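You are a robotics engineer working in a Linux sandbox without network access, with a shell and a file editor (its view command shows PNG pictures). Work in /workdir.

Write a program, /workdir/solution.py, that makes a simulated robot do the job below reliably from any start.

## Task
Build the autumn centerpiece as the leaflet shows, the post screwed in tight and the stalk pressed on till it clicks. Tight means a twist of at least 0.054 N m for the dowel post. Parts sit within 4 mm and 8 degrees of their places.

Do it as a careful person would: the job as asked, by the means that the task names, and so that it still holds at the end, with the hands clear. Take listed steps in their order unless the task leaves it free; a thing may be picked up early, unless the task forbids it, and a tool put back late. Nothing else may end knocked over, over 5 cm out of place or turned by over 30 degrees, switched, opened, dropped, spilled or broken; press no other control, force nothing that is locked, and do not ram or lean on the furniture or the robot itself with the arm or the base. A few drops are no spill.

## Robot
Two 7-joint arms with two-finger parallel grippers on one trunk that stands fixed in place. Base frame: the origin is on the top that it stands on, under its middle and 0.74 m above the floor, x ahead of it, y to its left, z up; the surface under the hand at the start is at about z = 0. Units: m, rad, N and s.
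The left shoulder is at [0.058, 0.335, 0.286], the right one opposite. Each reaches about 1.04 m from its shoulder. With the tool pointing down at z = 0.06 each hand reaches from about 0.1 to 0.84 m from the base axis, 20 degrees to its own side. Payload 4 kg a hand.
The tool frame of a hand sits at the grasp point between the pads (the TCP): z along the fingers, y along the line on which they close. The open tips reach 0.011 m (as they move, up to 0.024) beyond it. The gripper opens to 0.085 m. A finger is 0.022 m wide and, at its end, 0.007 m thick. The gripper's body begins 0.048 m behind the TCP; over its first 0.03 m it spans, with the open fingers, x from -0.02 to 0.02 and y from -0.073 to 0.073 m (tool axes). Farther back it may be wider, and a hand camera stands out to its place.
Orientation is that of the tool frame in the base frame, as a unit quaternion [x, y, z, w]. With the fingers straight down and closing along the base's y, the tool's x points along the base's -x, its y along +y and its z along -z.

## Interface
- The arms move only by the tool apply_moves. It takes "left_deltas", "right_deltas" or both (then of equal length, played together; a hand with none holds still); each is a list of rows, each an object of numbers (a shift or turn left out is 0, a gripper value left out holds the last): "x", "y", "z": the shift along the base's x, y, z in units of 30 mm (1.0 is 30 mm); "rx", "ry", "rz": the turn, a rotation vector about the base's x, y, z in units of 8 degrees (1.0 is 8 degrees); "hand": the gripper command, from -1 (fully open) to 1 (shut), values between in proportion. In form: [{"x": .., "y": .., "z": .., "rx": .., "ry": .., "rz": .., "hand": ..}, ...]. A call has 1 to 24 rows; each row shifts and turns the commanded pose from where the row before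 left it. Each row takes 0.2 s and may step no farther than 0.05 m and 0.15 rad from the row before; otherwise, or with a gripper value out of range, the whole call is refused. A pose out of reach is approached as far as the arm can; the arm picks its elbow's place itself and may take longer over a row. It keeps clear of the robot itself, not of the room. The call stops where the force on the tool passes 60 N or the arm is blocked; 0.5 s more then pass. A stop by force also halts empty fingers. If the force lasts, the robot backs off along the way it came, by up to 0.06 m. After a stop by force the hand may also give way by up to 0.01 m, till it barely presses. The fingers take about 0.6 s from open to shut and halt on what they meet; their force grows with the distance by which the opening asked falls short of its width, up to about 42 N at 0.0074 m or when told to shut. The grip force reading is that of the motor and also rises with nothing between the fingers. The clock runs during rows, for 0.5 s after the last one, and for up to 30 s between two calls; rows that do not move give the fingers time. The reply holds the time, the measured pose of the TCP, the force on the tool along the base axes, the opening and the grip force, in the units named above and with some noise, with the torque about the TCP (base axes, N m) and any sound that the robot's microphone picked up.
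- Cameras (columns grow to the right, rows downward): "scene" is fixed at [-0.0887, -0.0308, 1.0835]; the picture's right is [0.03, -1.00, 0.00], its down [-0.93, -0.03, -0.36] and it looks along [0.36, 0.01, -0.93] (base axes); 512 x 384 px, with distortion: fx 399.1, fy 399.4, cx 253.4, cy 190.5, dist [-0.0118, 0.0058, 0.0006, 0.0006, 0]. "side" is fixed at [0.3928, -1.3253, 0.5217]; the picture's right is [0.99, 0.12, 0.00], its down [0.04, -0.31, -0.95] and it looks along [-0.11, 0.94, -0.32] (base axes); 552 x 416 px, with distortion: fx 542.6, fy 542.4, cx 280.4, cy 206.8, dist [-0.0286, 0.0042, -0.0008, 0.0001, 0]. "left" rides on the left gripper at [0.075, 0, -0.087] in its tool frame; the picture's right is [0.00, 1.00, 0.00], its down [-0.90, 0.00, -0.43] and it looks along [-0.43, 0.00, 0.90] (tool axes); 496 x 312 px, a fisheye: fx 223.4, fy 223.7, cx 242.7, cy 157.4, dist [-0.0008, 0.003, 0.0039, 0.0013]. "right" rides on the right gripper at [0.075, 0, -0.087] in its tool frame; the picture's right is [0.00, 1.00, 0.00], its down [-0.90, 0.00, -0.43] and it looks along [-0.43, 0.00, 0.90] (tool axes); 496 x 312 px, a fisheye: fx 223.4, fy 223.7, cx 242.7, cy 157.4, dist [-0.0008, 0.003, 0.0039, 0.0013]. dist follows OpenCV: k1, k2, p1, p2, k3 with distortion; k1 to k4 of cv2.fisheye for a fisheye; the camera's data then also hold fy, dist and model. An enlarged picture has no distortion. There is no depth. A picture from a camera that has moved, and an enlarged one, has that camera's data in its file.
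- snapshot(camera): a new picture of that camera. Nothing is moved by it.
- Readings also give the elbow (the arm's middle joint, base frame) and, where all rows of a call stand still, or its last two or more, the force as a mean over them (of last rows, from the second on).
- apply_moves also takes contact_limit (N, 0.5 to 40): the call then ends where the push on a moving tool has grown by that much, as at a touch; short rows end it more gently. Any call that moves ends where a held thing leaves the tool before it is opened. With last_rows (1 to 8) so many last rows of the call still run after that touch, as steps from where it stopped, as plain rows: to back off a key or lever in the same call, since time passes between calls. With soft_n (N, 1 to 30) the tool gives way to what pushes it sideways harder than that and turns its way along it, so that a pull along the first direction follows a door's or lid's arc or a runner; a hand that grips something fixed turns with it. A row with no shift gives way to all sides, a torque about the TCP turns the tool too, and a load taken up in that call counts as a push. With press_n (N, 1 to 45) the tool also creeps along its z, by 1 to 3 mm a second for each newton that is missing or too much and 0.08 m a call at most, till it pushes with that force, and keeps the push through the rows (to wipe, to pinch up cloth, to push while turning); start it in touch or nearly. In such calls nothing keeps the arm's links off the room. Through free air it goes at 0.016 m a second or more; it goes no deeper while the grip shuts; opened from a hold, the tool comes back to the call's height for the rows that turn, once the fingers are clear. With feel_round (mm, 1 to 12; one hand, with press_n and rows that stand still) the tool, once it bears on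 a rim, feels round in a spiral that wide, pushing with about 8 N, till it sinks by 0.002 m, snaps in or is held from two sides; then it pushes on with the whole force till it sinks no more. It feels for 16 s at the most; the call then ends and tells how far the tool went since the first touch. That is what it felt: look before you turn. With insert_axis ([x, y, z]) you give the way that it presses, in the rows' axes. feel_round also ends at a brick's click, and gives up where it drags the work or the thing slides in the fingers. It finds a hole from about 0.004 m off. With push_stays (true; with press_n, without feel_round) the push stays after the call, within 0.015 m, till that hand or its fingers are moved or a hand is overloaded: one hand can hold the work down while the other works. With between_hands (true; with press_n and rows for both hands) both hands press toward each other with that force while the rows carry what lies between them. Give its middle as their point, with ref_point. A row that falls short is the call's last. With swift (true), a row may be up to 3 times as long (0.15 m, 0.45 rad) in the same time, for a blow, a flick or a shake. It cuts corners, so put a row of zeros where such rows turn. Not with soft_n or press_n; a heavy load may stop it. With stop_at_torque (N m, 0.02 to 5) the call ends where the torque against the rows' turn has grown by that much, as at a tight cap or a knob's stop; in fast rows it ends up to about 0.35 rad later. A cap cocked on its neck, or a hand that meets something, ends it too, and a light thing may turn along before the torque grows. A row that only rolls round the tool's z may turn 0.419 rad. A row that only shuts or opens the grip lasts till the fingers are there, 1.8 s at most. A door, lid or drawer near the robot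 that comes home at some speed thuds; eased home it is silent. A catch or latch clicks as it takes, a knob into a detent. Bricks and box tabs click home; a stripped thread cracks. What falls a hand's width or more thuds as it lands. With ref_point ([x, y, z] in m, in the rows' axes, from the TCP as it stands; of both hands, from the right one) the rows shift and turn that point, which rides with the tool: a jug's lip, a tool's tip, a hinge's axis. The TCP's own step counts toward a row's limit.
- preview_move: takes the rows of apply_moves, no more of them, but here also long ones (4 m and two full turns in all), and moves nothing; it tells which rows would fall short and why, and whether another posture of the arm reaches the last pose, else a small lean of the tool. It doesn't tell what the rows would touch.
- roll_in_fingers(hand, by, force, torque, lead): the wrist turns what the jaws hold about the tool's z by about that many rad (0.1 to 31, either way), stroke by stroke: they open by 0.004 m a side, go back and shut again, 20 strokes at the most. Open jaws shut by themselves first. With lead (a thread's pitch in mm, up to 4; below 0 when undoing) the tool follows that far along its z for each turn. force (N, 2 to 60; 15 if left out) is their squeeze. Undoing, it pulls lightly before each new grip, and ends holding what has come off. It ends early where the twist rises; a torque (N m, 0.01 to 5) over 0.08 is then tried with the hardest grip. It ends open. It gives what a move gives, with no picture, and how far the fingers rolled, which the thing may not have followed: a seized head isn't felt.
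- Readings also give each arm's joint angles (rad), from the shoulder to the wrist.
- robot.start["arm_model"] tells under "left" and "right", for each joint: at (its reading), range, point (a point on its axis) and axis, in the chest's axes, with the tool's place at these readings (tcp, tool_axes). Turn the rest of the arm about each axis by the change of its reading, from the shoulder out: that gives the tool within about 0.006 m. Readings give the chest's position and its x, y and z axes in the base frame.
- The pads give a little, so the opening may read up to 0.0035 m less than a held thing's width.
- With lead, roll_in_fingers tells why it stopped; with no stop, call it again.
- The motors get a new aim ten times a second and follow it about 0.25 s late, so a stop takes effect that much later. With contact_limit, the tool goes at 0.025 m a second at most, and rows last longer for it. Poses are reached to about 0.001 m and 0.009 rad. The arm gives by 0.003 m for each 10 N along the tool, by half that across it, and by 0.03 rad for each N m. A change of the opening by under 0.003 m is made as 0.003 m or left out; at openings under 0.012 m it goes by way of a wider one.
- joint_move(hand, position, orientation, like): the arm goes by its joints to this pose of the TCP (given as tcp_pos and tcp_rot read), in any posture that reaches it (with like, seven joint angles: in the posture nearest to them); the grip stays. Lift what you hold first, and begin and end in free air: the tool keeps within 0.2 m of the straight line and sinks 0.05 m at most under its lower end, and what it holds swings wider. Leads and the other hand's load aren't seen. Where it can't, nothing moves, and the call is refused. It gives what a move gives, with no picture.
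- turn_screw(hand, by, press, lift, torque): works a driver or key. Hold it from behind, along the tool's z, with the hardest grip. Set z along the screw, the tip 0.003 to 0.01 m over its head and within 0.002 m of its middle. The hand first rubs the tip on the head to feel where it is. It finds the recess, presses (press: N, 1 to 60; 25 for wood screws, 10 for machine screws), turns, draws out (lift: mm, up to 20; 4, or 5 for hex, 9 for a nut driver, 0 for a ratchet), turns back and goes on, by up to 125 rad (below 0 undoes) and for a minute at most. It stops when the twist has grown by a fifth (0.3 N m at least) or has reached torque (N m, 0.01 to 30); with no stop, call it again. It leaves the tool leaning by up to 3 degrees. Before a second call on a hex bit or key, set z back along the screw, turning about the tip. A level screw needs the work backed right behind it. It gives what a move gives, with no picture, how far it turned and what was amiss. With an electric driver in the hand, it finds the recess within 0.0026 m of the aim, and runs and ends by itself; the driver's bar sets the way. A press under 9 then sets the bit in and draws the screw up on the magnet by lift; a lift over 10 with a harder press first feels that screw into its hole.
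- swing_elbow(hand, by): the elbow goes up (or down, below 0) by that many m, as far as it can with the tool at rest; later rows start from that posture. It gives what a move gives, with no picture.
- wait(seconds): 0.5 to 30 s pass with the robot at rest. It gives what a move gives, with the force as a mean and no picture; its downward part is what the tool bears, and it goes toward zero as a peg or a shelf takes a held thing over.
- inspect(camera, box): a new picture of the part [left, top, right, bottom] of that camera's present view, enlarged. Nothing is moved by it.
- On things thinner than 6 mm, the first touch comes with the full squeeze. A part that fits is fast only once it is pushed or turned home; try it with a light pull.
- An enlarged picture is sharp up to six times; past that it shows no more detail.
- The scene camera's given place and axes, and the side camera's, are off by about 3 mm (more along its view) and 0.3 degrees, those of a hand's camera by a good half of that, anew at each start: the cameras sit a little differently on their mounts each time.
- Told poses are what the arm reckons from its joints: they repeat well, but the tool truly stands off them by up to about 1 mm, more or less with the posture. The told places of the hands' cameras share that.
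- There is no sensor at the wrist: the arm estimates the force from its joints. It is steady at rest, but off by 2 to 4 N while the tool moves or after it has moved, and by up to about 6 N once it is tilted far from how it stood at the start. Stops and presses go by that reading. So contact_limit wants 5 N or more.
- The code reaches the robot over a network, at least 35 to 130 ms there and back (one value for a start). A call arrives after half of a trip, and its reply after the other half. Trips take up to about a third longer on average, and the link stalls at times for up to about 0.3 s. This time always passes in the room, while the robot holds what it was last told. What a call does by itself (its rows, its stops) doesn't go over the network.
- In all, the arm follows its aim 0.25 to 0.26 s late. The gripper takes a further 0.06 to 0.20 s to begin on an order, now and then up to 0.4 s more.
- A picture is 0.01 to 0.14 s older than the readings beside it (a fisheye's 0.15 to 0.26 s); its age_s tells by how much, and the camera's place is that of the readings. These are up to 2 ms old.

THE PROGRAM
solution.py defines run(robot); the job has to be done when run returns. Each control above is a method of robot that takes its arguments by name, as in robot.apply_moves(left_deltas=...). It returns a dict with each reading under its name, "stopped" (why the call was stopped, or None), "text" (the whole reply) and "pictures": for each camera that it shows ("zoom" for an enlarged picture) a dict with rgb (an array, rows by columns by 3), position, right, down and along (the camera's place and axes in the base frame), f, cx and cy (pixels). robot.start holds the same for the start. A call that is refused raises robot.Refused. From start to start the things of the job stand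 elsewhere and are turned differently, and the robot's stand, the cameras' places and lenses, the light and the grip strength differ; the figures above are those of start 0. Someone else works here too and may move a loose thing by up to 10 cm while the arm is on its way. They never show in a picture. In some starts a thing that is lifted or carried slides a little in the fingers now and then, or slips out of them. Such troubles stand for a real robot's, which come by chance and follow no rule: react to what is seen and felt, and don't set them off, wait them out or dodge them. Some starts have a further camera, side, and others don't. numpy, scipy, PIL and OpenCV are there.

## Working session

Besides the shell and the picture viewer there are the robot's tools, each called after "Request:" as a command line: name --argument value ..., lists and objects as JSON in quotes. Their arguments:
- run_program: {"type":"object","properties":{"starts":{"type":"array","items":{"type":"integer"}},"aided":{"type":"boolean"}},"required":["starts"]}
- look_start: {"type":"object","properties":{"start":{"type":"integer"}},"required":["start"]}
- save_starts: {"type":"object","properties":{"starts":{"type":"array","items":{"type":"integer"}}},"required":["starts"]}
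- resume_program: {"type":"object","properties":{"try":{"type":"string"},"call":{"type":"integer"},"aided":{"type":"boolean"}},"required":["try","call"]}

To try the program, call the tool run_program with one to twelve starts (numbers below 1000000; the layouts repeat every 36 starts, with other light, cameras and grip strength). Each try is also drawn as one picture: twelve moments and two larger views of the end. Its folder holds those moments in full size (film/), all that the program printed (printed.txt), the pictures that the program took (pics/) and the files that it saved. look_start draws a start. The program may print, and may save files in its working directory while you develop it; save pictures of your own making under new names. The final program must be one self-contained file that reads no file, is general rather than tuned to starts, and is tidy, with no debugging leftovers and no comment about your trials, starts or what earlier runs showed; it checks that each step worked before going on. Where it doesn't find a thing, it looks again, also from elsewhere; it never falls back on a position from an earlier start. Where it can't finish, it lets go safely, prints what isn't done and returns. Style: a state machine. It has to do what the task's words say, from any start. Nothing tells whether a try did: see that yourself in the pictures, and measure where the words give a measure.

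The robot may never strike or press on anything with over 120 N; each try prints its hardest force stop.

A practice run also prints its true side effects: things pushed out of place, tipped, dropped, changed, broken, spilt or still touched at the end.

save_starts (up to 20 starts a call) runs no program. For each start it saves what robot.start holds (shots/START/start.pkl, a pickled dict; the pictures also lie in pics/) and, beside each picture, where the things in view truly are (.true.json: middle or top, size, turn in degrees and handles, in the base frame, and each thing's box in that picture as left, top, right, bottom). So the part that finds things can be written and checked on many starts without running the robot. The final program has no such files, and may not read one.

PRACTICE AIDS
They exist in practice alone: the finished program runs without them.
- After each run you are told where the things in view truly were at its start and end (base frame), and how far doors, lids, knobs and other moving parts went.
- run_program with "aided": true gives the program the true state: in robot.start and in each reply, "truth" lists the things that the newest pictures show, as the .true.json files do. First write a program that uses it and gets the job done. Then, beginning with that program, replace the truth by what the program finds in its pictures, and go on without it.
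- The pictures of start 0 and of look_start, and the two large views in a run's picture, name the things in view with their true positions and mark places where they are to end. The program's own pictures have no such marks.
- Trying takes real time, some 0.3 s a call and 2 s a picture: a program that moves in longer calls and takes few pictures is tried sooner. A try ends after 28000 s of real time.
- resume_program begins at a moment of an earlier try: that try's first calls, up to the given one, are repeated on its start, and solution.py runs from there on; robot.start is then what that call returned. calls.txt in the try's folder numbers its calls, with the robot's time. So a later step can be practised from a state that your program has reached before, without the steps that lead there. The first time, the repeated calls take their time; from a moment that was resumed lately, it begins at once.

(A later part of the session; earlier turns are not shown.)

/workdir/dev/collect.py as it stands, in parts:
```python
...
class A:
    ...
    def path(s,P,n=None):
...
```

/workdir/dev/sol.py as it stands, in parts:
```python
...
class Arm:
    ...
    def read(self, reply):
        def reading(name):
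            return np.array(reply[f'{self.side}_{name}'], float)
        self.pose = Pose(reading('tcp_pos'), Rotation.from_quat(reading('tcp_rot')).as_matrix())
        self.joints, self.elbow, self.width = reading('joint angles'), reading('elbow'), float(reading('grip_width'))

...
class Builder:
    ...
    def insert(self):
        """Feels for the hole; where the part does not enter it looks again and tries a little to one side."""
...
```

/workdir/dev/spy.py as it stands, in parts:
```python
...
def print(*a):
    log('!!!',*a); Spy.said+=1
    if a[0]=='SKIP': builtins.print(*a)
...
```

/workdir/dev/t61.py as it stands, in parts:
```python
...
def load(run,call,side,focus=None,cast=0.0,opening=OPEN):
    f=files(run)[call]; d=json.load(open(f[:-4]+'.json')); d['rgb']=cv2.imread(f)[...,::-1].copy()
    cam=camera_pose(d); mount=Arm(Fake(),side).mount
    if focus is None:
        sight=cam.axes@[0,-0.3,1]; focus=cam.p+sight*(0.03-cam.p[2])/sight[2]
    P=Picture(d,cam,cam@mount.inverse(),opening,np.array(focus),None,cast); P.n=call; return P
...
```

```bash
cd /workdir; cat /tmp/cfg.py; cat dev/spy.py; cat dev/build.py; ls runs | tail -20
```

```text
Spy.cap=1300
_sv=Builder.survey
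def survey(s):
    r=_sv(s)
    if s.room.trays['left'].p[1]<0.2 and abs(s.room.plank.p[1]+0.13)<0.02: s.todo=[STEPS[12]]
    else: s.todo=[STEPS[0]]; Drop.kinds=(POST,)
    return r
Builder.survey=survey
Builder.doubt_neighbours=lambda s,p:None
# practice-only recording: pictures, truth, fits, calls
import pickle,time,traceback,builtins
NAMES={'dowel post':POST,'large wooden leaf':LARGE_LEAF,'small wooden leaf':SMALL_LEAF,'orange wooden pumpkin':ORANGE,'lilac wooden pumpkin':LILAC,'cream wooden pumpkin':CREAM,'pegged pine cone':CONE,'candle holder':HOLDER,'red silk dahlia':RED,'yellow silk dahlia':YELLOW,'pink silk dahlia':PINK,'dinner candle':CANDLE,'centerpiece plank':PLANK}
np.set_printoptions(precision=1,suppress=True,linewidth=220,floatmode='fixed')
class Spy: log=None; clock=0; B=None; state=''; n=0; truth=None; out=None; calls=0; t0=time.time(); depth=0
def log(*a):
    Spy.log=Spy.log or open('log.txt','w'); builtins.print('%5.0f'%Spy.clock,*a,file=Spy.log,flush=True)
def print(*a):
    log('!!!',*a); Spy.said+=1
    if a[0]=='SKIP': builtins.print(*a)
class TimeUp(Exception): pass
Spy.cap=3900
Spy.said=0; Spy.where=[]
def watch(T):
    B=Spy.B; busy=B.todo and Spy.state not in('choose','locate','search','survey','plan') and B.step.kind
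    for t in T:
        kind=NAMES.get(t['name']); same=[w for w in Spy.where if w['name']==t['name']]; twins=2 if kind in(CONE,HOLDER,CANDLE) else 1
        d=[np.linalg.norm(np.subtract(w['centre'],t['centre'])) for w in same]
        if not same or (min(d)>0.03 and len(same)<twins): Spy.where.append(dict(t)); continue
        if kind is busy and (B.arm.load or Spy.state!='grasp'):
            if min(d)>0.003: min(same,key=lambda w:w.get('age',1e9) if twins>1 and 'age' in w and w['step']==B.step.name else 1e6+np.linalg.norm(np.subtract(w['centre'],B.part.middle))).update(t,age=0,step=B.step.name)
            continue
        w=same[int(np.argmin(d))]
        if min(d)>0.006 or abs(w.get('tilt',0)-t.get('tilt',0))>10:
            if not any(p.kind is kind and np.linalg.norm(p.middle-t['centre'])<0.006 for p in B.room.built): log('    ~~ moved',t['name'],np.array(w['centre'])*1000,'->',np.array(t['centre'])*1000,'tilt',w.get('tilt'),t.get('tilt'),'yaw',w.get('yaw'),t.get('yaw'))
            w.update(t)
def keep(rec):
    Spy.out=Spy.out or open('rec.pkl','wb'); pickle.dump(rec,Spy.out); Spy.out.flush()
def pp(p): return (p.p,p.axes)
class Tap:
    def __init__(s,robot): s._r=robot; s.start=robot.start; s.Refused=robot.Refused
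    def __getattr__(s,name):
        def f(**k):
            if time.time()-Spy.t0>Spy.cap: raise TimeUp()
            r=getattr(s._r,name)(**k); Spy.calls+=1; Spy.clock=r.get('clock',Spy.clock) or Spy.clock
            if r.get('truth') is not None and name=='inspect': Spy.truth=r['truth']; watch(Spy.truth)
            if 'left_wrist_force' in r: Spy.F={a:np.array(r[a+'_wrist_force']) for a in('left','right')}
            if name=='inspect': Spy.raw=r['pictures']['zoom']
            extra=[l for l in r['text'].split('\n') if l.strip() and not l.startswith(('clock','left_','right_','chest','stopped')) and not any(w in l for w in('joints allow','head pan','hardest press')) and name!='swing_elbow'] if name not in('inspect','preview_move') else []
            if name=='preview_move' and 'fall short' in r['text']:
                if Spy.clock!=getattr(Spy,'pv',0): log('    preview:',r['text'][:150].replace('\n',' '),'joints',Spy.B.arm.joints,'nominal',Spy.B.arm.posture(Spy.B.arm.pose.p,Spy.B.arm.pose.axes).joints())
                Spy.pv=Spy.clock
            elif name=='joint_move': log('    joint_move #%d'%Spy.calls,r['stopped'])
            elif r['stopped'] and name not in('preview_move','swing_elbow') or extra:
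                a=Spy.B.arm.side; log('   ',name,'#%d'%Spy.calls,(r['stopped'] or '').split(';')[0].replace('the force on the tool changed by as much as was asked','touch')[:110],'|'.join(extra)[:160],'F',np.array(r[a+'_wrist_force']),'z %.1f'%(r[a+'_tcp_pos'][2]*1000))
            return r
        return f
_picture=Arm.picture
def picture(s,box,focus):
    P=_picture(s,box,focus); P.n=Spy.n; P.truth=Spy.truth; Spy.n+=1; B=Spy.B
    keep(dict(type='pic',n=P.n,state=Spy.state,step=B.step.name if B.todo else '',side=s.side,cast=s.cast,loose=[(p.kind.name,pp(p.pose)) for p in B.room.loose],png=cv2.imencode('.png',Spy.raw['rgb'])[1],pic={k:Spy.raw[k] for k in('f','cx','cy')},camera=pp(P.camera),tool=pp(P.tool),width=P.opening,focus=focus,truth=Spy.truth,load=P.load and (P.load.kind.name,pp(P.load.pose)),built=[(p.kind.name,pp(p.pose)) for p in B.room.built],plank=B.room.plank and pp(B.room.plank),trays={k:pp(t) for k,t in B.room.trays.items()},leaflet=B.room.leaflet and pp(B.room.leaflet)))
    return P
Arm.picture=picture
def vs_truth(kind,pose,T):
    m=pose.out([0,0,0.054 if kind is CANDLE else kind.height/2]); c=[t for t in T or [] if NAMES.get(t['name']) is kind]
    if not c: return 'at %s tilt %.0f'%(m*1000,np.degrees(np.arccos(pose.axis[2])))
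    t=min(c,key=lambda t:np.linalg.norm(m-t['centre']))
    return 'err %s tilt %.0f/%d'%((m-t['centre'])*1000,np.degrees(np.arccos(np.clip(pose.axis[2],-1,1))),t['tilt'])
_fit_part=fit_part; FITS=[]
def fit_part(kind,pose,motions,pictures,*a,**k):
    f=_fit_part(kind,pose,motions,pictures,*a,**k); FITS.append((kind,f,pictures)); return f
def note(tag,kind,pose):
    c=[x for x in FITS if x[0] is kind]; k,f,P=min(c[::-1],key=lambda x:np.linalg.norm(x[1].pose.p-pose.p))
    keep(dict(type='fit',tag=tag,kind=kind.name,pose=pp(f.pose),pics=[p.n for p in P],support=f.support,fill=f.fill,state=Spy.state))
    log('   ',tag,kind.name,'pics',[p.n for p in P],'%.2f(%.2f)+%.2f'%(f.support,f.weakest,f.fill),vs_truth(kind,f.pose,P[-1].truth)); FITS.clear()
def spy(name,after=None,is_state=True):
    old=getattr(Builder,name)
    def f(s,*a,**k):
        if is_state:
            Spy.state=name
            if name=='choose' and s.todo: log('==',s.step.name,'#%d'%Spy.calls,'real %.0f'%(time.time()-Spy.t0))
            elif name=='review': log('== review',s.doubted[-1].name,'#%d'%Spy.calls)
            elif name in('search','resurvey','recover','set_down','leave','press','screw','drag'): log('  ',name,'#%d'%Spy.calls)
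        before=s.arm.load and s.arm.load.pose
        try: r=old(s,*a,**k)
        except Trouble:
            if FITS and name in('grasp','see_load','see_guide','locate','check'): note('FAILED',FITS[-1][0],FITS[-1][1].pose)
            raise
        try: after and after(s,before)
        except Exception as e: log('    (hook failed)',name,repr(e))
        return r
    f.__name__=name; setattr(Builder,name,f)
def after_survey(s,_):
    for p in s.room.loose:
        c=[x for x in FITS if x[1].pose is p.pose][0]; log('    survey',p.kind.name,'%.2f'%c[1].score,vs_truth(p.kind,p.pose,[t for P in c[2] for t in P.truth or []]))
    log('    missing',[k.name for k in s.missing()],'cast',s.left.cast*100,s.right.cast*100); FITS.clear()
def after_load(s,before):
    now=s.arm.load.pose; note('load d%s %.1fdeg'%((now.p-before.p)*1000,np.degrees(np.arccos(min(1,now.axis@before.axis)))),s.arm.load.kind,s.arm.held().pose)
def after_guide(s,_): note('guide',s.step.guide,FITS[-1][1].pose)
def after_plan(s,_):
    g=s.part.pose.inverse()@s.pick.pose; log('    plan',s.arm.side,'stopover' if s.stopover else '','tilt %.0f'%np.degrees(np.arctan2(-g.axes[2,0],-g.axes[2,2])),'price %.1f w %.0f'%(s.pick.grip.price,s.pick.grip.width*1000),'cost %.1f+%.1f open %.0f drop %.0f'%(s.pick.cost,s.place.cost,s.pick.opening*1000,s.place.drop*1000),'#%d'%Spy.calls)
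def after_depth(s,_):
    if s.arm.load: log('    %s foot z %.1f'%(Spy.state,s.arm.held().pose.p[2]*1000),'F',Spy.F[s.arm.side],'w %.1f'%(s.arm.width*1000),'#%d'%Spy.calls)
for n in('review','abandon','drag','calibrate','done','resurvey','choose','search','grasp','carry','screw','press','release','set_down','leave','recover'): spy(n)
spy('survey',after_survey); spy('locate',lambda s,_:note('locate',s.part.kind,s.part.pose)); spy('plan',after_plan)
spy('insert',after_depth); spy('lower',after_depth); spy('check',lambda s,_:note('check',FITS[-1][0],FITS[-1][1].pose))
spy('see_load',after_load,False); spy('see_guide',after_guide,False)
TRIES=9
_finish=Builder.finish
def finish(s):
    if not s.todo or s.todo[0].kind is POST: return _finish(s)
    print('SKIP',s.step.name); s.todo.pop(0); s.troubles=0; s.last_seen=None; return s.choose
Builder.finish=finish
def run(robot):
    Spy.B=Builder(Tap(robot))
    try: Spy.B.run()
    except TimeUp: log('!!! time is up')
    except Exception: log(traceback.format_exc()); raise
    log('END',len(Spy.B.todo),'real %.0f'%(time.time()-Spy.t0))
import glob,sys
# build.py [extra files appended]  -> solution.py and dev/sol.py (library copy without extras)
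src=''.join(open(f).read() for f in sorted(glob.glob('/workdir/src/*.py')))
open('/workdir/dev/sol.py','w').write(src)
open('/workdir/solution.py','w').write(src+''.join('\n\n'+open(f).read() for f in sys.argv[1:]))
037_start64
037_start68
038_start61
038_start63
039_start63
040_start63
041_start63
042_start63
043_start212
043_start213
043_start216
043_start218
043_start221
043_start223
043_start226
043_start228
043_start231
043_start233
043_start236
043_start238
```

```bash
cd /workdir; cp solution.py dev/final_c.py; sed -n 1850,2513p solution.py
```

```text
@dataclass
class Step:
    kind: Kind
    hole: str
    foot: float     # the height of its foot when it sits
    guide: Kind     # what it goes into or onto

    @property
    def name(self):
        return f'{self.kind.name} at {self.hole}'

    @property
    def mouth(self):
        """The height of its foot when it begins to enter."""
        return {PLANK: 0.031, POST: 0.159, HOLDER: 0.053}[self.guide]

    def seat(self, room):
        return room.plank @ Pose([HOLES[self.hole][0] * MM, HOLES[self.hole][1] * MM, self.foot])


STEPS = [Step(kind, hole, foot * MM, guide) for kind, hole, foot, guide in (
    (POST, 'post', 21, PLANK), (LARGE_LEAF, 'post', 31, POST), (ORANGE, 'post', 36, POST),
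    (SMALL_LEAF, 'post', 78, POST), (LILAC, 'post', 83, POST), (CREAM, 'post', 118, POST), (STALK, 'post', 146, POST),
    (CONE, 'cone left', 14, PLANK), (CONE, 'cone right', 14, PLANK),
    (HOLDER, 'holder left', 21, PLANK), (HOLDER, 'holder right', 21, PLANK),
    (YELLOW, 'dahlia middle', 15, PLANK), (RED, 'dahlia left', 15, PLANK), (PINK, 'dahlia right', 15, PLANK),
    (CANDLE, 'holder left', 35, HOLDER), (CANDLE, 'holder right', 35, HOLDER))]
TRIES = 36                       # troubles that one step may run into
CAUGHT, ENTERED = 0.001, 0.005   # how deep a part is in its hole's chamfer, and in the hole
NUDGES = [(0.0, 0.0)] * 2 + [radius * heading(np.array(angle * DEG))[:2] for radius, angles in
                             ((1.5 * MM, (0, 180, 60, 240, 120, 300)), (3 * MM, (0, 180, 90, 270))) for angle in angles]


class PlankMoved(Trouble):
    """What a part is to enter wasn't seen at its place."""


class PartMoved(Trouble):
    """A part wasn't seen between the open fingers."""


class Builder:
    """The state machine. Each state is a method that does its part and returns the next state."""

    def __init__(self, robot):
        self.robot, self.room = robot, Room()
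        self.left, self.right = Arm(robot, 'left'), Arm(robot, 'right')
        self.left.other, self.right.other = self.right, self.left
        self.arm = self.right
        self.todo, self.random = list(STEPS), np.random.default_rng(0)
        self.trouble, self.troubles = None, 0      # the last one, and how many there were in this step
        self.part = None             # the loose part that is next
        self.steady = False          # whether a second close look found it unmoved
        self.last_seen = None        # the point from which it went missing
        self.views = []              # close pictures of it, later of where it is to go
        self.rim_offset = 0.0        # how much higher than it is the hand's camera sees that place
        self.pick = self.place = None
        self.snags = []              # the poses, from its foot, of grips that did not get hold of it
        self.stopover = None         # where it is to be set down first, if anywhere
        self.regrip_at = 0           # the count of troubles at which the present grip is given up
        self.doubted = []            # steps whose parts may have been disturbed since

    def run(self):
        state = self.calibrate
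        while state is not None and self.troubles <= 2 * TRIES:
            try:
                state = state()
            except (Trouble, ValueError, self.robot.Refused) as trouble:
                print(f'{state.__name__}: {trouble}')
                self.trouble, self.troubles = trouble, self.troubles + 1
                state = self.recover if self.troubles < 2 * TRIES else self.abandon
        for step in self.todo:
            print(f'not done: {step.name}')

    @property
    def step(self):
        return self.todo[0]

    @property
    def seat(self):
        return self.stopover or self.step.seat(self.room)

    # ------------------------------------------------------------ states that find things

    def calibrate(self):
        for arm in (self.left, self.right):
            arm.calibrate()
        return self.survey

    def survey(self):
        """Finds the trays, the plank, the leaflet and the parts from high above."""
        room, shots = self.room, {self.left: [], self.right: []}
        for arm, y in ((self.right, -0.33), (self.left, 0.03), (self.left, 0.24), (self.right, -0.12)):
            shots[arm] += self.look_down(arm, y)
        trays = find_trays(shots[self.left] + shots[self.right])
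        for arm, beyond, covered in ((self.left, 0.09, 0.34), (self.right, -0.17, 0.38)):
            y = trays[arm.side].pose.p[1] + beyond
            if abs(y) > covered or self.troubles:
                shots[arm] += self.look_down(arm, np.clip(y, -0.66, 0.54))
        pictures = shots[self.left] + shots[self.right]
        trays = find_trays(pictures)
        for arm in shots:
            arm.cast = colour_cast(trays[arm.side].pose, shots[arm])
            for picture in shots[arm]:
                picture.recast(arm.cast)
        trays, plank = find_trays(pictures), find_plank(pictures)
        if plank.score < SEEN or min(found.score for found in trays.values()) < SEEN - 0.15:
            raise Trouble('the plank or a tray was not found')
        room.trays, room.plank = {side: found.pose for side, found in trays.items()}, plank.pose
        room.leaflet = find_leaflet(room, pictures)
        take_stock(self.missing(), pictures, room)
        self.park(self.left)
        return self.choose

    def resurvey(self):
        """Finds the plank anew when a hole or the post wasn't where it should be."""
        room, arm = self.room, self.arm
        pictures = [picture for by in (-0.12, 0.04) for picture in self.look_down(arm, room.plank.p[1] + by * arm.sign)]
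        found = find_plank(pictures)
        if found.score > SEEN:
            reversed_ = found.pose.axes[:, 0] @ room.plank.axes[:, 0] < 0
            room.move_plank(found.pose @ Pose([0, 0, 0], spin(np.pi * reversed_ * UP)))
        return self.carry

    def choose(self):
        """Picks the part for the next step; of two alike, the one on the side of its hole."""
        if not self.todo:
            return self.finish
        room, kind, self.stopover = self.room, self.step.kind, None
        candidates = [part for part in room.loose if part.kind is kind]
        overlooked = [part for part in room.vanished if part.kind is kind
                      and not any(overlap(part, other) for other in room.loose + room.built)]
        if overlooked and (not candidates or self.part in room.mirages):
            self.part = overlooked[0]
            room.vanished.remove(self.part)
            room.loose.append(self.part)
        elif not candidates:
            return self.search
        elif self.part not in candidates:
            sides = [step.seat(room).p[1] for step in self.todo if step.kind is kind]
            self.part = max(candidates, key=lambda part: (sides[0] - np.mean(sides)) * part.middle[1])
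        return self.locate

    def search(self):
        """Looks for a missing part from one place after another."""
        start = self.seat.p if self.last_seen is None else self.last_seen
        points = [np.array([x, y, 0.02]) for x in (0.1, 0.3, 0.5) for y in np.linspace(*self.room.span(0.3, 0.2), 6)]
        for point in sorted([np.r_[start[:2], 0.02]] + points, key=lambda point: np.linalg.norm((point - start)[:2])):
            viewpoint = self.viewpoint(point, 0.36, np.roll([0, 15, 30], -self.troubles) * DEG)
            if viewpoint is not None:
                self.arm.travel(viewpoint, self.room, OPEN)
                self.keep_track(self.arm.look(point, 0.25))
                if any(part.kind is self.step.kind for part in self.room.loose):
                    return self.choose
        self.room.mirages.clear()
        self.room.sought.append(self.step.kind)
        raise Trouble(f'the {self.step.kind.name} is nowhere to be seen')

    def locate(self):
        """Takes the part's exact pose from two close looks."""
        room, part, kind = self.room, self.part, self.part.kind
        point, former = part.pose.out(kind.bulk), replace(part)
        self.views = self.look_twice(part)
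        fits = self.seen_near(part, [best_fit(kind, [part.pose], self.views, room)])
        if fits:
            best = max(fits, key=likelihood)
            if best.pose.axis[2] < 0.995:
                best = max(best, best_fit(kind, lookalikes(kind, best.pose), self.views, room), key=likelihood)
            sunk = room.floor(best.pose.p) - best.pose.p[2]
            part.pose = best.pose.raised(sunk if kind.flat and 0 < sunk < 0.003 else 0.0)
            self.steady = isinstance(self.trouble, PartMoved) and overlap(part, former, 0.002)
        else:
            self.dismiss(part)
        take_stock(self.missing(), self.views, room)
        self.keep_track(self.arm.look(point, 0.2))
        if part not in room.loose:
            raise Trouble(f'the {kind.name} is not where it was')
        if kind.flat and not any(shows_vein(part, view) for view in self.views):
            print(f'the {kind.name} lies face down')
            return self.plan_overturn if self.troubles < TRIES - 4 else self.plan
        return self.plan

    def plan(self):
        """Chooses an arm and a grip that bring the part to its seat, or else to where a better grip is to be had."""
        room, part, seat = self.room, self.part, self.seat
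        arms = (self.arm.other, self.arm) if self.troubles % 4 == 3 else (self.arm, self.arm.other)
        good = grips_of(part.kind)
        for arm in arms:
            if self.adopt(arm, plans(arm, room, part, seat, pick_options(arm, room, part, good)), 12):
                return self.grasp
        picks = {arm: list(pick_options(arm, room, part, grips_of(part.kind, awkward=True))) for arm in arms}
        for limit in (18 + 3 * self.troubles, np.inf):
            for arm in arms:
                direct = [ways for ways in picks[arm] if ways[0].grip.width == part.kind.width]
                if self.adopt(arm, plans(arm, room, part, seat, direct), limit):
                    return self.grasp
            for arm in arms:
                places = stopovers(arm, room, part)
                for stopover in self.random.permutation(places) if self.troubles > 1 else places:
                    ways = [way for way in plans(arm, room, part, stopover, picks[arm][:12]) if way.cost < 2 * limit]
                    rested = Part(part.kind, stopover)
                    onward = (plans(hand, room, rested, seat, pick_options(hand, room, rested, good)) for hand in arms)
                    if ways and (limit == np.inf or any(more and more[0].cost < 12 for more in onward)):
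                        if self.adopt(arm, ways, np.inf):
                            self.stopover = stopover
                            return self.grasp
        return self.drag

    def plan_overturn(self):
        """Chooses an arm and a grip that stand a leaf on its tip, leaning so that it falls onto its other face."""
        room, part = self.room, self.part
        for arm in (self.arm, self.arm.other):
            picks = list(pick_options(arm, room, part, grips_of(part.kind, awkward=True)))
            for stopover in leaning_poses(part.kind, free_places(arm, room, part, 3), 112 * DEG):
                if self.adopt(arm, plans(arm, room, part, stopover, picks), 18 + 3 * self.troubles):
                    self.stopover = stopover
                    return self.grasp
        return self.drag

    # ------------------------------------------------------------ states that move parts

    def drag(self):
        """Gets a part on which no grip can be had out of its tight spot."""
        room, part = self.room, self.part
        self.snags.clear()
        strokes = [(start.cost + 2 * self.troubles * self.random.random(), arm, start, stroke)
                   for arm in (self.left, self.right) for start, stroke in drags(arm, room, part)]
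        for _, arm, start, stroke in sorted(strokes, key=lambda entry: entry[0])[:12]:
            self.use(arm)
            arm.set_fingers(start.opening)
            if arm.reaches(room, start.pose):
                arm.travel(arm.clear_of(room, start.pose), room)
                arm.go(start.pose, contact_limit=TOUCH)
                arm.set_fingers(max(start.opening - 0.02, 0))
                if start.drop:
                    arm.slide(start.pose.raised(-start.drop), 0.001, contact_limit=TOUCH)
                    arm.slide(arm.aim.raised(-0.002))
                arm.slide(arm.aim.shifted(stroke + 0.001 * UP * (not start.drop)), contact_limit=PUSH)
                arm.set_fingers(start.opening)
                self.doubt_neighbours(part)
                part.pose = part.pose.shifted(0.8 * (arm.pose.p - start.pose.p))
                break
        raise Trouble(f'the {part.kind.name} lay where it could not be gripped')

    def grasp(self):
        arm, part, kind, pick, point = self.arm, self.part, self.part.kind, self.pick.pose, self.pick.grip.point
        away = unit(UP - pick.axes[:, 1] * pick.axes[2, 1])
        height = max(prism[-1] for prism in part_prisms(part)) - pick.out(hand_balls(OPEN)[:, :3])[:, 2].min()
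        arm.travel(pick.shifted(max(height + 0.015, 0.03) * away), self.room, self.pick.opening)
        view, blockers = arm.look(part.middle, kind.size + 0.012), self.room.blockers(kind, part.pose.out(kind.bulk))
        if self.room.in_view(part, view) > 0.4 and not self.steady:
            now = fit_part(kind, part.pose, freedom((3, 3, 0.7)), [view], blockers=blockers)
            if now.score < SEEN - 0.1 or np.linalg.norm(now.pose.p - part.pose.p) > 0.004:
                raise PartMoved(f'the {kind.name} has moved')
            motions = 0.25 * resting_freedom(kind, part.pose)
            pose = fit_part(kind, part.pose, motions, self.views + [view], blockers=blockers).pose
            pick, part.pose = pick.shifted(pose.out(point) - part.pose.out(point)), pose
        self.snags.append(pick.shifted(-part.pose.p))
        arm.go(pick.shifted(0.014 * away), contact_limit=TOUCH)
        arm.go(pick.shifted(pick.p + 0.014 * away - arm.pose.p), contact_limit=TOUCH)
        tips = pick.out(hand_balls(self.pick.grip.width, tips_only=True)[:, :3])
        spare = (tips[:, 2] - self.room.floor(tips)).min() - 0.0005
        if 0.001 < spare < 0.004:           # a low part is taken as deep as the floor allows
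            arm.slide(arm.aim.raised(-spare), contact_limit=TOUCH)
        arm.set_fingers(0)
        if not self.holds_it():
            arm.set_fingers(self.pick.opening)
            raise Trouble(f'the fingers missed the {kind.name}')
        self.snags.clear()
        inside = arm.pose.inverse() @ part.pose
        arm.load = Part(kind, inside.shifted([0, -inside.out(point)[1], 0]))
        self.room.loose.remove(part)
        self.regrip_at = self.troubles + 3
        self.doubt_neighbours(part)
        if kind in (POST, STALK) and self.at_seat(part) and self.stopover is None:
            return self.lower if kind is POST else self.press
        arm.go(arm.aim.raised(0.035), 0.01)
< truncated lines 278-368 >
...f.done if self.step.kind in (POST, STALK) else self.check

    def check(self):
        """Looks whether the part sits where it should; in doubt, twice more and for any pose that fits better."""
        room, kind = self.room, self.step.kind
        part = self.part = Part(kind, self.seat)
        room.loose.append(part)
        found = self.see_seated(part, [self.arm.look(part.middle, kind.size + 0.015)], 1)
        if found.support < SEEN or not sits(found, part):
            self.views = self.look_twice(part)
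            found = self.see_seated(part, self.views, 1)
            rivals = self.seen_near(part, [self.see_seated(part, self.views, 4)])
            found = max([found] + [rival for rival in rivals if rival.support > found.support + 0.1], key=likelihood)
        if not sits(found, part):
            raise Trouble(f'the {kind.name} does not sit')
        room.loose.remove(part)
        return self.done

    def done(self):
        self.room.built.append(Part(self.step.kind, self.seat))
        self.room.sought.clear()
        self.todo.pop(0)
        self.trouble, self.troubles, self.last_seen = None, 0, None
        return self.review if self.doubted else self.choose

    def review(self):
        """Takes up a finished step again, to check it."""
        self.todo.insert(0, self.doubted.pop())
        seated = Part(self.step.kind, self.seat)
        self.room.built = [part for part in self.room.built if not overlap(part, seated, 0.001)]
        return self.check

    def set_down(self):
        """Stands or lays the part on its stopover."""
        self.choose_place()
        self.push(self.place.pose.raised(-0.006 if self.place.drop == 0 else 0.0), 0.004, TOUCH)
        return self.leave

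    def leave(self):
        """Lets go of the part where it rests, to take it anew."""
        self.part = self.arm.held()
        self.let_go(self.part)
        self.room.loose.append(self.part)
        self.troubles += 1
        return self.choose if self.troubles <= TRIES else self.finish

    def recover(self):
        """Gets the hand clear after a trouble, and takes up the step again or gives up."""
        arm, room = self.arm, self.room
        arm.call('wait', seconds=1.0)
        lost = arm.load is not None and not self.holds_it()
        if lost:
            self.last_seen, arm.load = arm.held().middle, None
            arm.set_fingers(max(self.place.opening, arm.width))     # they may have shut on something else
        arm.slide(arm.clear_of(room, arm.pose), 0.015)
        if room.plank is None:
            return self.survey if self.troubles <= TRIES else None
        for hand in (arm, arm.other):
            if hand.tangled():
                hand.unwind(room.parking(hand).raised(0.09))
        if self.troubles > TRIES:
            self.stopover = arm.load and self.resting_place()
            return self.finish if arm.load is None else self.carry
        if lost and self.stopover is None and np.linalg.norm((self.last_seen - self.seat.p)[:2]) < 0.01:
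            if self.step.kind not in (POST, STALK):
                return self.check
            room.loose.append(Part(self.step.kind, self.seat.raised(0.003)))
        if arm.load is None:
            return self.choose
        if self.troubles >= self.regrip_at and self.stopover is None:
            self.stopover = self.resting_place()
        return self.resurvey if isinstance(self.trouble, PlankMoved) else self.carry

    def finish(self):
        for arm in (self.arm, self.arm.other):
            self.park(arm)

    def abandon(self):
        """The last resort: lowers what the hand holds till it rests, lets go and draws back."""
        arm = self.arm
        if arm.load is not None:
            arm.slide(arm.aim.raised(-arm.held().middle[2]), 0.005, contact_limit=TOUCH)
            arm.set_fingers(min(arm.width + 0.012, OPEN))
            arm.slide(arm.aim.raised(0.1))

    # ------------------------------------------------------------ what the states share

    def missing(self):
        """The kinds still to be built that are neither known to lie somewhere nor in the hand."""
        kinds = [step.kind for step in self.todo]
        for part in self.room.loose + [self.arm.load] * (self.arm.load is not None):
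            if part.kind in kinds:
                kinds.remove(part.kind)
        return kinds

    def dismiss(self, part):
        """Gives up a sighting that close looks do not bear out, so that the search goes on."""
        self.room.loose.remove(part)
        self.room.mirages.append(part)
        self.last_seen = part.pose.out(part.kind.bulk)

    def doubt_neighbours(self, part):
        """What is built right beside a part may be pulled along with it."""
        tops = {step.hole: step for step in STEPS
                if step not in self.todo and step.hole not in ('post', self.step.hole)}
        for step in tops.values():
            reach = step.kind.size + part.kind.size + 0.02
            if step not in self.doubted and overlap(part, Part(step.kind, step.seat(self.room)), reach):
                self.doubted.append(step)

    def keep_track(self, picture):
        """Forgets loose parts that are gone from where the picture shows their places, and looks for missing ones."""
        room = self.room
        for part in list(room.loose):
            if room.in_view(part, picture) > 0.9 and fill_of(part, [picture]) < 0.15:
                if fit_resting(part.kind, part.pose, freedom((2, 2, 2)), [picture], room).support < 0.8:
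                    room.loose.remove(part)
                    room.vanished.append(part)
        take_stock(self.missing(), [picture], room)

    def seen_near(self, part, fits):
        """Of these fits and new ones, those near a part that both close pictures bear out, by colour or by edges."""
        kind, kept = part.kind, []
        for found in fits + sightings(kind, self.views, self.room, 2, stereo=True):
            seen = Part(kind, found.pose)
            fill = min(fill_of(seen, [view]) for view in self.views)
            borne_out = found.weakest + 0.6 * fill > SEEN - 0.05 and (fill > 0.3 or found.weakest > 0.85)
            if borne_out and found.score > SEEN and overlap(seen, part, 0.04):
                kept.append(replace(found, support=found.support - 0.25 * self.room.afloat(seen)))
        return kept

    def look_down(self, arm, y):
        axes = tool_axes(arm.sign * 90 * DEG, -9 * DEG)
        x = 0.31 - 0.03 * (self.troubles % 3)
        arm.travel(Pose([x, y, 0.47] - axes @ arm.mount.p, axes), self.room)
        return arm.look_wide()

    def look_twice(self, part):
        """Two close pictures of a part from a stride apart."""
        point, views = part.pose.out(part.kind.bulk), []
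        leans = np.array([30, 15, 42, 0]) * DEG
        viewpoint = (self.viewpoint(point, 0.18 + part.kind.size, leans, STRIDE, part)
                     or self.viewpoint(point, 0.28 + part.kind.size, leans, STRIDE, part))
        if viewpoint is None:
            self.dismiss(part)
            raise Trouble(f'there is no place from which to look at the {part.kind.name}')
        for side in (1, -1):
            self.arm.travel(viewpoint.shifted(side * STRIDE * viewpoint.axes[:, 1]), self.room, OPEN)
            views.append(self.arm.look(point, part.kind.size + 0.018))
        return views

    def park(self, arm):
        if np.linalg.norm(arm.pose.p - self.room.parking(arm).p) > 0.01:
            arm.travel(self.room.parking(arm), self.room)

    def use(self, arm):
        """Makes way for an empty arm, and gets it ready."""
        if arm is not self.arm:
            self.park(self.arm)
            self.arm = arm
        if arm.balked and arm.tangled():
            arm.unwind(self.room.parking(arm).raised(0.09))

    def viewpoint(self, point, distance, leans, stride=0.0, subject=None):
        """A pose from which to look at a point, for the arm on that side if it can."""
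        on_left = point[1] > np.mean([tray.p[1] for tray in self.room.trays.values()])
        for arm in (self.left, self.right) if on_left else (self.right, self.left):
            for pose in viewpoints(arm, self.room, point, distance, leans, stride, subject):
                self.use(arm)
                first, second = (pose.shifted(side * stride * pose.axes[:, 1]) for side in (1, -1))
                if arm.reaches(self.room, first, second):
                    return pose
        return None

    def adopt(self, arm, ways, limit):
        """Takes the best plan within a cost that the arm can follow; after troubles it varies its choice."""
        snags = [snag.shifted(self.part.pose.p) for snag in self.snags]
        ways = [way for way in ways if way.cost < limit and all(way.pick.pose.gap_to(snag) > 0.006 for snag in snags)]
        ways.sort(key=lambda way: way.cost + max(self.troubles - 1, 0) * self.random.random())
        for way in ways[:3] + ways[3::4][:8]:
            self.use(arm)
            if arm.reaches(self.room, way.pick.pose) and arm.reaches(self.room, way.pick.pose, way.place.pose):
                self.pick, self.place = way.pick, way.place
                return True
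        return False

    def places_for(self, seat):
        """The ways to hold the hand at a seat, for the way that the part now lies in it."""
        grip = replace(self.pick.grip, pose=self.arm.load.pose.inverse())
        return place_options(self.arm, self.room, self.arm.load.kind, grip, seat, gap=-0.0015)

    def choose_place(self):
        arm, former = self.arm, self.place.pose
        options = self.places_for(self.seat)
        options.sort(key=lambda option: option.cost + 3 * np.linalg.norm(rotvec(option.pose.axes @ former.axes.T)))
        for option in options[:3] + options[3::5][:6]:
            if arm.reaches(self.room, option.pose):
                self.place = option
                return
        self.stopover = self.resting_place()
        raise Trouble(f'the {arm.load.kind.name} cannot be brought to its place in this grip')

    def resting_place(self):
        """Where to set the held part down; failing all else, just as it hangs in fingers that point down."""
        arm, room = self.arm, self.room
        hanging = [arm.clear_of(room, Pose(place, tool_axes(yaw)), 0.002) @ arm.load.pose
                   for place in free_places(arm, room, None, 3) for yaw in np.arange(4) * np.pi / 2]
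        for poses in (stopovers(arm, room, arm.held(), anyhow=True), hanging):
            poses = [pose for pose in poses if self.places_for(pose)]
            if poses:
                return poses[0] if self.stopover is None else poses[self.random.integers(len(poses))]
        raise Trouble(f'there is no place to set the {arm.load.kind.name} down')

    def mouth(self):
        return np.r_[self.seat.p[:2], self.step.mouth]

    def depth(self):
        """How far the held part has entered."""
        return self.step.mouth - self.arm.held().pose.p[2]

    def entry(self):
        """The tool's pose at which the held part stands upright with its foot at the mouth."""
        load = self.arm.load.pose
        axes = leaning(self.place.pose.axes @ load.axis).T @ self.place.pose.axes
        return Pose(self.mouth() - axes @ load.p, axes)

    def at_seat(self, part):
        off = self.seat.into(part.pose.p)
        return np.hypot(*off[:2]) < 0.008 and off[2] < 0.009 and part.pose.axis[2] > np.cos(8 * DEG)

    def holds_it(self):
        return abs(self.arm.width - self.pick.grip.width) < 0.0065

    def push(self, target, step, force):
        """Moves the held part toward a target. Returns whether it met that force on the way."""
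        reply = self.arm.slide(target, step, contact_limit=force)
        if not self.holds_it() or 'left the tool' in (reply['stopped'] or ''):
            raise Trouble(f'the {self.arm.load.kind.name} has slipped')
        return bool(reply['stopped'])

    def see_load(self, standing=False, anew=False):
        """Looks how the part lies in the fingers; it may be known to stand on its hole's rim. Returns the picture."""
        arm, kind = self.arm, self.arm.load.kind
        view = arm.look(arm.held().middle, kind.size + 0.02)
        guess = view.tool @ arm.load.pose
        if standing:
            guess = guess.raised(self.step.mouth + self.rim_offset - guess.p[2])
            best = fit_held(kind, guess, view, self.room, 0.8, 0.3, 4)
        else:
            best = find_held(kind, guess, view, self.room, anew and not kind.flat)
        if best.support > 0.5:
            arm.load.pose = view.tool.inverse() @ best.pose
        elif not standing and self.stopover is None:
            raise Trouble(f'the {kind.name} is not seen in the fingers')
        return view

    def see_guide(self, doubt):
        """Finds what the part is to enter in the close pictures, and moves the plank's pose along with it."""
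        room, kind, mouth = self.room, self.step.guide, self.mouth()
        guides = [part for part in room.built + room.boards() if part.kind is kind]
        guide = min(guides, key=lambda part: np.linalg.norm(part.middle - mouth))
        motions = freedom((doubt, doubt, 0.8), (0, 0, 0.25 * doubt * kind.flat))
        views = self.views[:2] + self.views[2:][-1:]
        found = fit_part(kind, guide.pose, motions, views, mouth, self.blockers(guide), 1.5)
        hidden = found.pose is guide.pose
        if found.support < 0.5 and not hidden:
            raise PlankMoved(f'the {kind.name} is not where it was')
        self.rim_offset = found.pose.p[2] - guide.pose.p[2]
        room.move_plank(found.pose @ guide.pose.inverse() @ room.plank)

    def blockers(self, subject):
        return [part for part in self.room.built + [Part(PLANK, self.room.plank)] if part.kind is not subject.kind]

    def see_seated(self, part, views, doubt):
        motions = doubt * freedom((1.2, 1.2, 2), (1.5, 1.5, 2 * part.kind.flat))
        return fit_part(part.kind, part.pose, motions, views, blockers=self.blockers(part))

    def let_go(self, part):
        """Opens and lifts the fingers straight off the part."""
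        arm = self.arm
        arm.set_fingers(max(self.place.opening, min(arm.width + 0.008, OPEN)))
        arm.load = None
        lowest = arm.pose.out(hand_balls(OPEN)[:, :3])[:, 2].min()
        top = max([prism[-1] for prism in part_prisms(part)] + [self.step.mouth * (self.stopover is None)])
        arm.go(arm.aim.raised(max(top + 0.015 - lowest, 0.03)), 0.015)


def sits(found, part):
    """Whether a fit shows a part on its seat, upright and, if it is a leaf, lengthwise."""
    off = found.pose.out(part.kind.bulk) - part.pose.out(part.kind.bulk)
    lengthwise = not part.kind.flat or abs(found.pose.axes[:, 0] @ part.pose.axes[:, 0]) > np.cos(6 * DEG)
    return (found.score > SEEN and np.linalg.norm(off[:2]) < 0.005 and abs(off[2]) < 0.004
            and found.pose.axis[2] > np.cos(7 * DEG) and lengthwise)


def run(robot):
    Builder(robot).run()
```

```bash
cd /workdir; ls runs/043_start213 runs/043_start213/film; cat runs/043_start213/printed.txt; for s in 212 213 216 218 221 223 226 228 231 233 236 238; do echo $s; cat runs/043_start$s/printed.txt | cut -c1-150 | head -8; done
```

```text
runs/043_start213:
calls.txt
film
film.png
pics
printed.txt
solution.py

runs/043_start213/film:
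00_0s.png
01_24s.png
02_91s.png
03_115s.png
04_219s.png
05_305s.png
06_380s.png
07_525s.png
08_648s.png
09_801s.png
10_1096s.png
11_1168s.png
212
insert: the yellow dahlia does not go in
insert: the yellow dahlia does not go in
insert: the yellow dahlia does not go in
carry: the yellow dahlia cannot be brought to its place in this grip
drag: the red dahlia lay where it could not be gripped
drag: the red dahlia lay where it could not be gripped
drag: the red dahlia lay where it could not be gripped
drag: the red dahlia lay where it could not be gripped
213
216
218
221
locate: the orange pumpkin is not where it was
223
locate: the orange pumpkin is not where it was
locate: the orange pumpkin is not where it was
locate: the orange pumpkin is not where it was
locate: the orange pumpkin is not where it was
locate: the orange pumpkin is not where it was
locate: the orange pumpkin is not where it was
locate: the orange pumpkin is not where it was
locate: the orange pumpkin is not where it was
226
228
231
233
grasp: the orange pumpkin has moved
locate: the orange pumpkin is not where it was
236
238
```

```bash
cd /workdir; python3 - <<'E'
from PIL import Image
import glob
im=Image.open('runs/043_start213/film.png'); print(im.size)
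im=Image.open(glob.glob('runs/043_start213/film/11_*')[0]); print(im.size)
E
sed -n 2127,2218p solution.py
```

```text
(1280, 1000)
(640, 400)
        self.see_load(anew=True)
        return self.carry

    def carry(self):
        """Brings the part over its place and, on the way, takes two looks at what it is to enter."""
        arm, room = self.arm, self.room
        self.choose_place()
        if self.stopover is not None:
            arm.travel(arm.clear_of(room, self.place.pose.raised(0.02)), room)
            self.see_load(anew=True)
            return self.set_down
        self.views = []
        for side in (1, -1):
            for peek in peeks(arm, room, self.entry().raised(0.02), self.mouth(), side)[:9:2]:
                if arm.reaches(room, peek):
                    arm.travel(peek, room)
                    self.views.append(arm.look(self.mouth(), 0.07))
                    break
        self.see_guide(4)
        self.see_load(anew=True)
        self.choose_place()
        arm.travel(arm.clear_of(room, self.entry().raised(0.014), 0.003), room)
        arm.go(self.entry().raised(0.014), contact_limit=TOUCH)
        return self.insert

    def insert(self):
        """Feels for the hole; where the part does not enter it looks again and tries a little to one side."""
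        arm, step = self.arm, self.step
        arm.clicks = 0
        self.views.append(self.see_load())
        self.see_guide(1.5)
        for along, across in NUDGES:
            entry = self.entry()
            if np.linalg.norm(rotvec(entry.axes @ self.place.pose.axes.T)) > 6 * DEG:
                raise Trouble(f'the {step.kind.name} has turned in the fingers')
            sideways = unit(entry.axes[:, 1] * [1, 1, 0])
            entry = arm.dock(entry.shifted(across * sideways + along * np.cross(UP, sideways)), 0.01, arm.load.pose.p)
            for force in (TOUCH, PUSH, FIRM) if step.kind.peg else (PUSH,):     # harder only once a peg has caught
                self.push(entry.raised(-0.009), 0.0015, force)
                if not CAUGHT < self.depth() < ENTERED:
                    break
            if self.depth() >= ENTERED:
                return self.press if step.kind is STALK else self.lower
            standing = step.guide is not POST and self.depth() < CAUGHT
            if not standing:
                arm.go(arm.aim.raised(0.008))
            self.views.append(self.see_load(standing))
            self.see_guide(1.5)
            if standing:
                arm.go(arm.aim.raised(0.008))
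        raise Trouble(f'the {step.kind.name} does not go in')

    def lower(self):
        """Guides the part down till it sits. On the post it may slide the last bit by itself."""
        arm, step, drop = self.arm, self.step, self.place.drop
        for gap, pace in ((0.004, 0.005), (-0.004 if step.kind.enters and not drop else 0.0, 0.002)):
            down = step.foot + drop + gap - arm.held().pose.p[2]
            if down < -0.001 and self.push(arm.aim.raised(down), pace, PUSH):
                break
        if arm.held().pose.p[2] > step.foot + (0.025 if step.guide is POST else drop + 0.0055):
            self.see_load(standing=step.guide is not POST)
            raise Trouble(f'the {step.kind.name} sticks on its way down')
        if step.kind is not POST:
            return self.release
        return self.screw if arm.pose.axis[2] < -np.cos(3 * DEG) else self.leave

    def screw(self):
        """Turns the post in till the twist holds twice in a row."""
        arm, stops = self.arm, 0
        for _ in range(8):
            by, force, torque = (2, 25, 0.08) if stops else (20, 15, 0.07)
            reply = arm.call('roll_in_fingers', hand=arm.side, by=by, force=force, torque=torque, lead=1.0)
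            stops = stops + 1 if 'twist' in (reply['stopped'] or '') else 0
            if stops == 2:
                return self.release
        raise Trouble('the post does not get tight')

    def press(self):
        """Presses the stalk on till it clicks."""
        arm = self.arm
        for force in (22, 30, 38):
            if not arm.clicks:
                self.push(arm.aim.raised(self.step.foot - 0.012 - arm.held().pose.p[2]), 0.002, force)
        if not arm.clicks:
            raise Trouble('the stalk does not click')
        return self.release

    def release(self):
        """The post and the stalk were checked by their twist and click; the others get a look."""
        self.let_go(Part(self.step.kind, self.seat))
        return self.done if self.step.kind in (POST, STALK) else self.check
```

View /workdir/runs/043_start213/film.png

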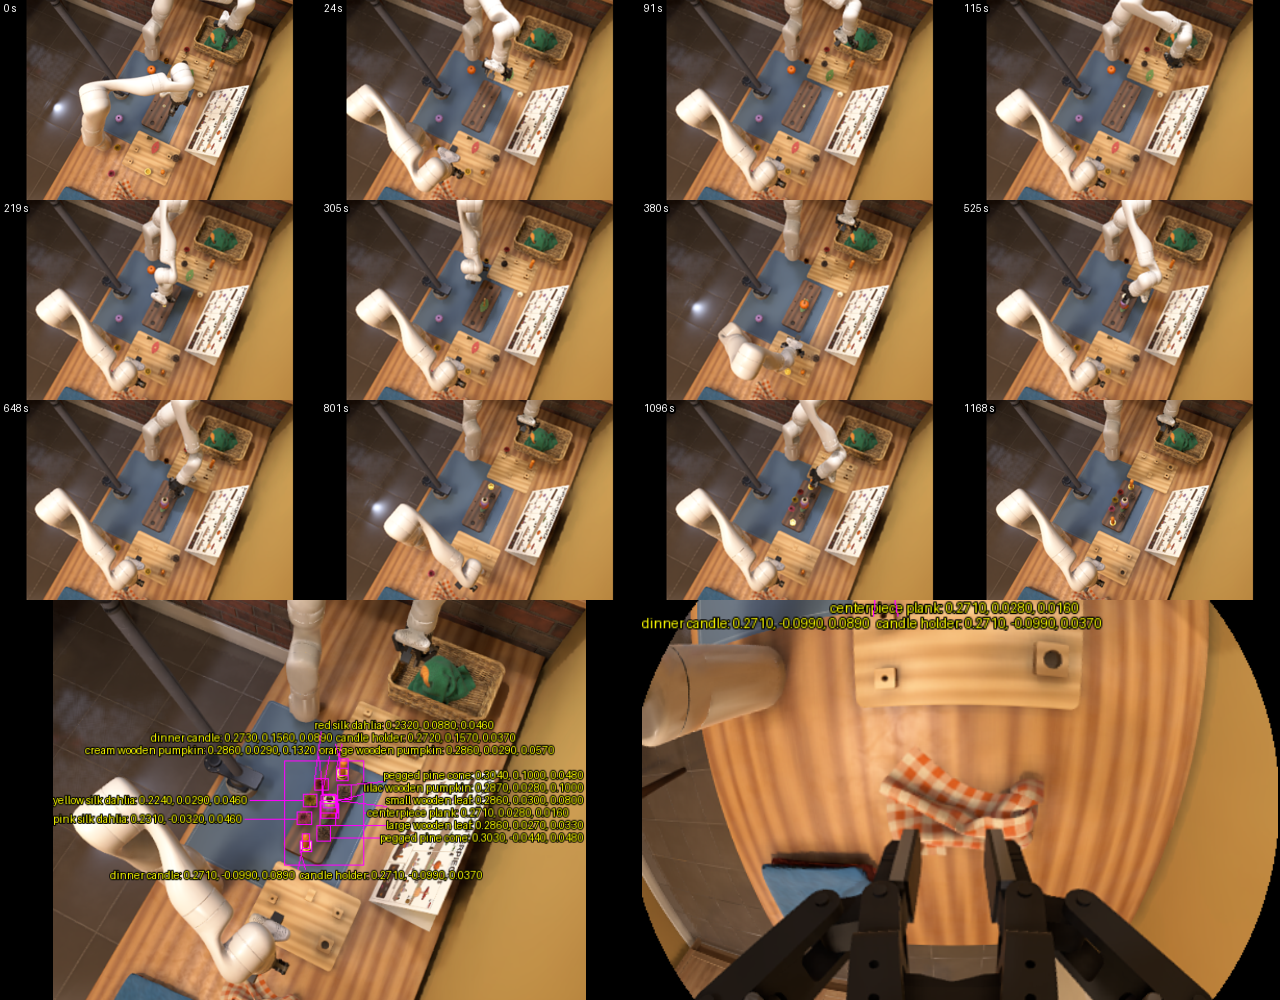

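```bash
cd /workdir; head -5 runs/043_start213/calls.txt | cut -c1-250; grep -n roll_in runs/043_start213/calls.txt | cut -c1-250; ls runs/043_start213/pics | tail -8; ls runs/043_start213/pics | wc -l; cat "runs/043_start213/pics/$(ls runs/043_start213/pics | grep json | tail -1)"; cat dev/pv.py
```

```text
1 1.2 s apply_moves
2 1.2 s inspect
3 2.4 s apply_moves
4 2.4 s inspect
5 3.7 s apply_moves
74:74 196.0 s roll_in_fingers
75:75 218.6 s roll_in_fingers
76:76 230.0 s roll_in_fingers
718_zoom.json
718_zoom.png
719_zoom.json
719_zoom.png
723_zoom.json
723_zoom.png
731_zoom.json
731_zoom.png
356
{"position": [0.3696, -0.1418, 0.223], "right": [-0.3863, -0.9224, -0.0042], "down": [-0.6418, 0.2655, 0.7195], "along": [-0.6626, 0.2806, -0.6944], "f": 501.1, "cx": 250.0, "cy": 327.7, "age_s": 0.175}# contact sheet of a plain run's pictures
import sys,glob,cv2,numpy as np,os
d='/workdir/runs/'+sys.argv[1]+'/pics/'; F=sorted(f for f in glob.glob(d+'*.png') if not os.path.basename(f).startswith('000'))
ns=[]
for a in sys.argv[2].split(','): ns+=list(range(int(a.split('-')[0]),int(a.split('-')[-1])+1))
cols=int(sys.argv[3]); w=1600//cols; ims=[]
for n in ns:
    im=cv2.resize(cv2.imread(F[n]),(w,w),interpolation=cv2.INTER_AREA); cv2.putText(im,'%d %s'%(n,os.path.basename(F[n])[:4]),(3,16),0,0.55,(0,255,255),2); ims.append(im)
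while len(ims)%cols: ims.append(0*ims[0])
cv2.imwrite('/workdir/m.png',np.vstack([np.hstack(ims[i:i+cols]) for i in range(0,len(ims),cols)])); print(len(F))
```

```bash
cd /workdir; ls shots | wc -l; ls shots/33 shots/33/pics; cat > dev/stalks.py <<'E'
# crops of the stack's top from late pictures of plain runs: stalks.py RUN
import sys,glob,json,cv2,numpy as np,os
sys.path.insert(0,'/workdir/dev'); import sol
rows=[]
for d in sorted(glob.glob('/workdir/runs/%s_start*'%sys.argv[1])):
    s=int(d.split('start')[1]); T=[]
    for f in glob.glob('/workdir/shots/%d/**/*.true.json'%(s%36),recursive=True):
        j=json.load(open(f)); T+=j if isinstance(j,list) else j.get('things',[])
    pl=[t for t in T if t['name']=='centerpiece plank'][0]
    p=np.array(pl['centre'],float); p[0]+=0.015; p[2]=0.13
    best=[]
    for f in sorted(glob.glob(d+'/pics/*_zoom.json'),key=lambda f:int(os.path.basename(f).split('_')[0]))[-70:]:
        c=json.load(open(f)); v=p-c['position']; z=v@c['along']
        if z<0.05: continue
        u=np.array([c['cx']+c['f']*(v@c['right'])/z,c['cy']+c['f']*(v@c['down'])/z]); im=cv2.imread(f[:-5]+'.png'); r=c['f']*0.06/z
        if min(u[0],u[1],im.shape[1]-u[0],im.shape[0]-u[1])>0.55*r: best.append((f,im,u,r))
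    f,im,u,r=best[-1]; k=130/r
    o=cv2.warpAffine(im,np.array([[k,0,130-k*u[0]],[0,k,130-k*u[1]]]),(260,260),flags=cv2.INTER_CUBIC)
    cv2.putText(o,'%d #%s'%(s,os.path.basename(f).split('_')[0]),(3,16),0,0.55,(0,255,255),2); rows.append(o)
while len(rows)%6: rows.append(0*rows[0])
cv2.imwrite('/workdir/m.png',np.vstack([np.hstack(rows[i:i+6]) for i in range(0,len(rows),6)]))
E
python3 dev/stalks.py 043
```

```text
24ls: cannot access 'shots/33': No such file or directory
ls: cannot access 'shots/33/pics': No such file or directory
Traceback (most recent call last):
  File "/workdir/dev/stalks.py", line 9, in <module>
    pl=[t for t in T if t['name']=='centerpiece plank'][0]
       ~~~~~~~~~~~~~~~~~~~~~~~~~~~~~~~~~~~~~~~~~~~~~~~~^^^
IndexError: list index out of range
```

```bash
cd /workdir; python3 - <<'E'
s=open('dev/stalks.py').read()
a=s.index("    s=int(d.split"); b=s.index("    best=[]")
s=s[:a]+'''    s=int(d.split('start')[1]); hits=[]
    for f in glob.glob(d+'/pics/*_zoom.json'):
        c=json.load(open(f)); from PIL import Image; w,h=Image.open(f[:-5]+'.png').size
        v=np.array(c['along'])+np.array(c['right'])*(w/2-c['cx'])/c['f']+np.array(c['down'])*(h/2-c['cy'])/c['f']
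        hits.append(c['position']+v*(0.159-c['position'][2])/v[2])
    H=np.array(hits); n=(np.linalg.norm(H[:,None]-H,axis=2)<0.008).sum(1); p=H[n.argmax()].copy(); p[2]=0.13; print(s,p.round(3),n.max())
'''+s[b:]
open('dev/stalks.py','w').write(s)
E
python3 dev/stalks.py 043
```

```text
212 [ 0.22  -0.134  0.13 ] 38
213 [0.291 0.014 0.13 ] 4
216 [ 0.261 -0.01   0.13 ] 6
218 [0.317 0.01  0.13 ] 4Traceback (most recent call last):
  File "/workdir/dev/stalks.py", line 18, in <module>
    f,im,u,r=best[-1]; k=130/r
             ~~~~^^^^
IndexError: list index out of range
```

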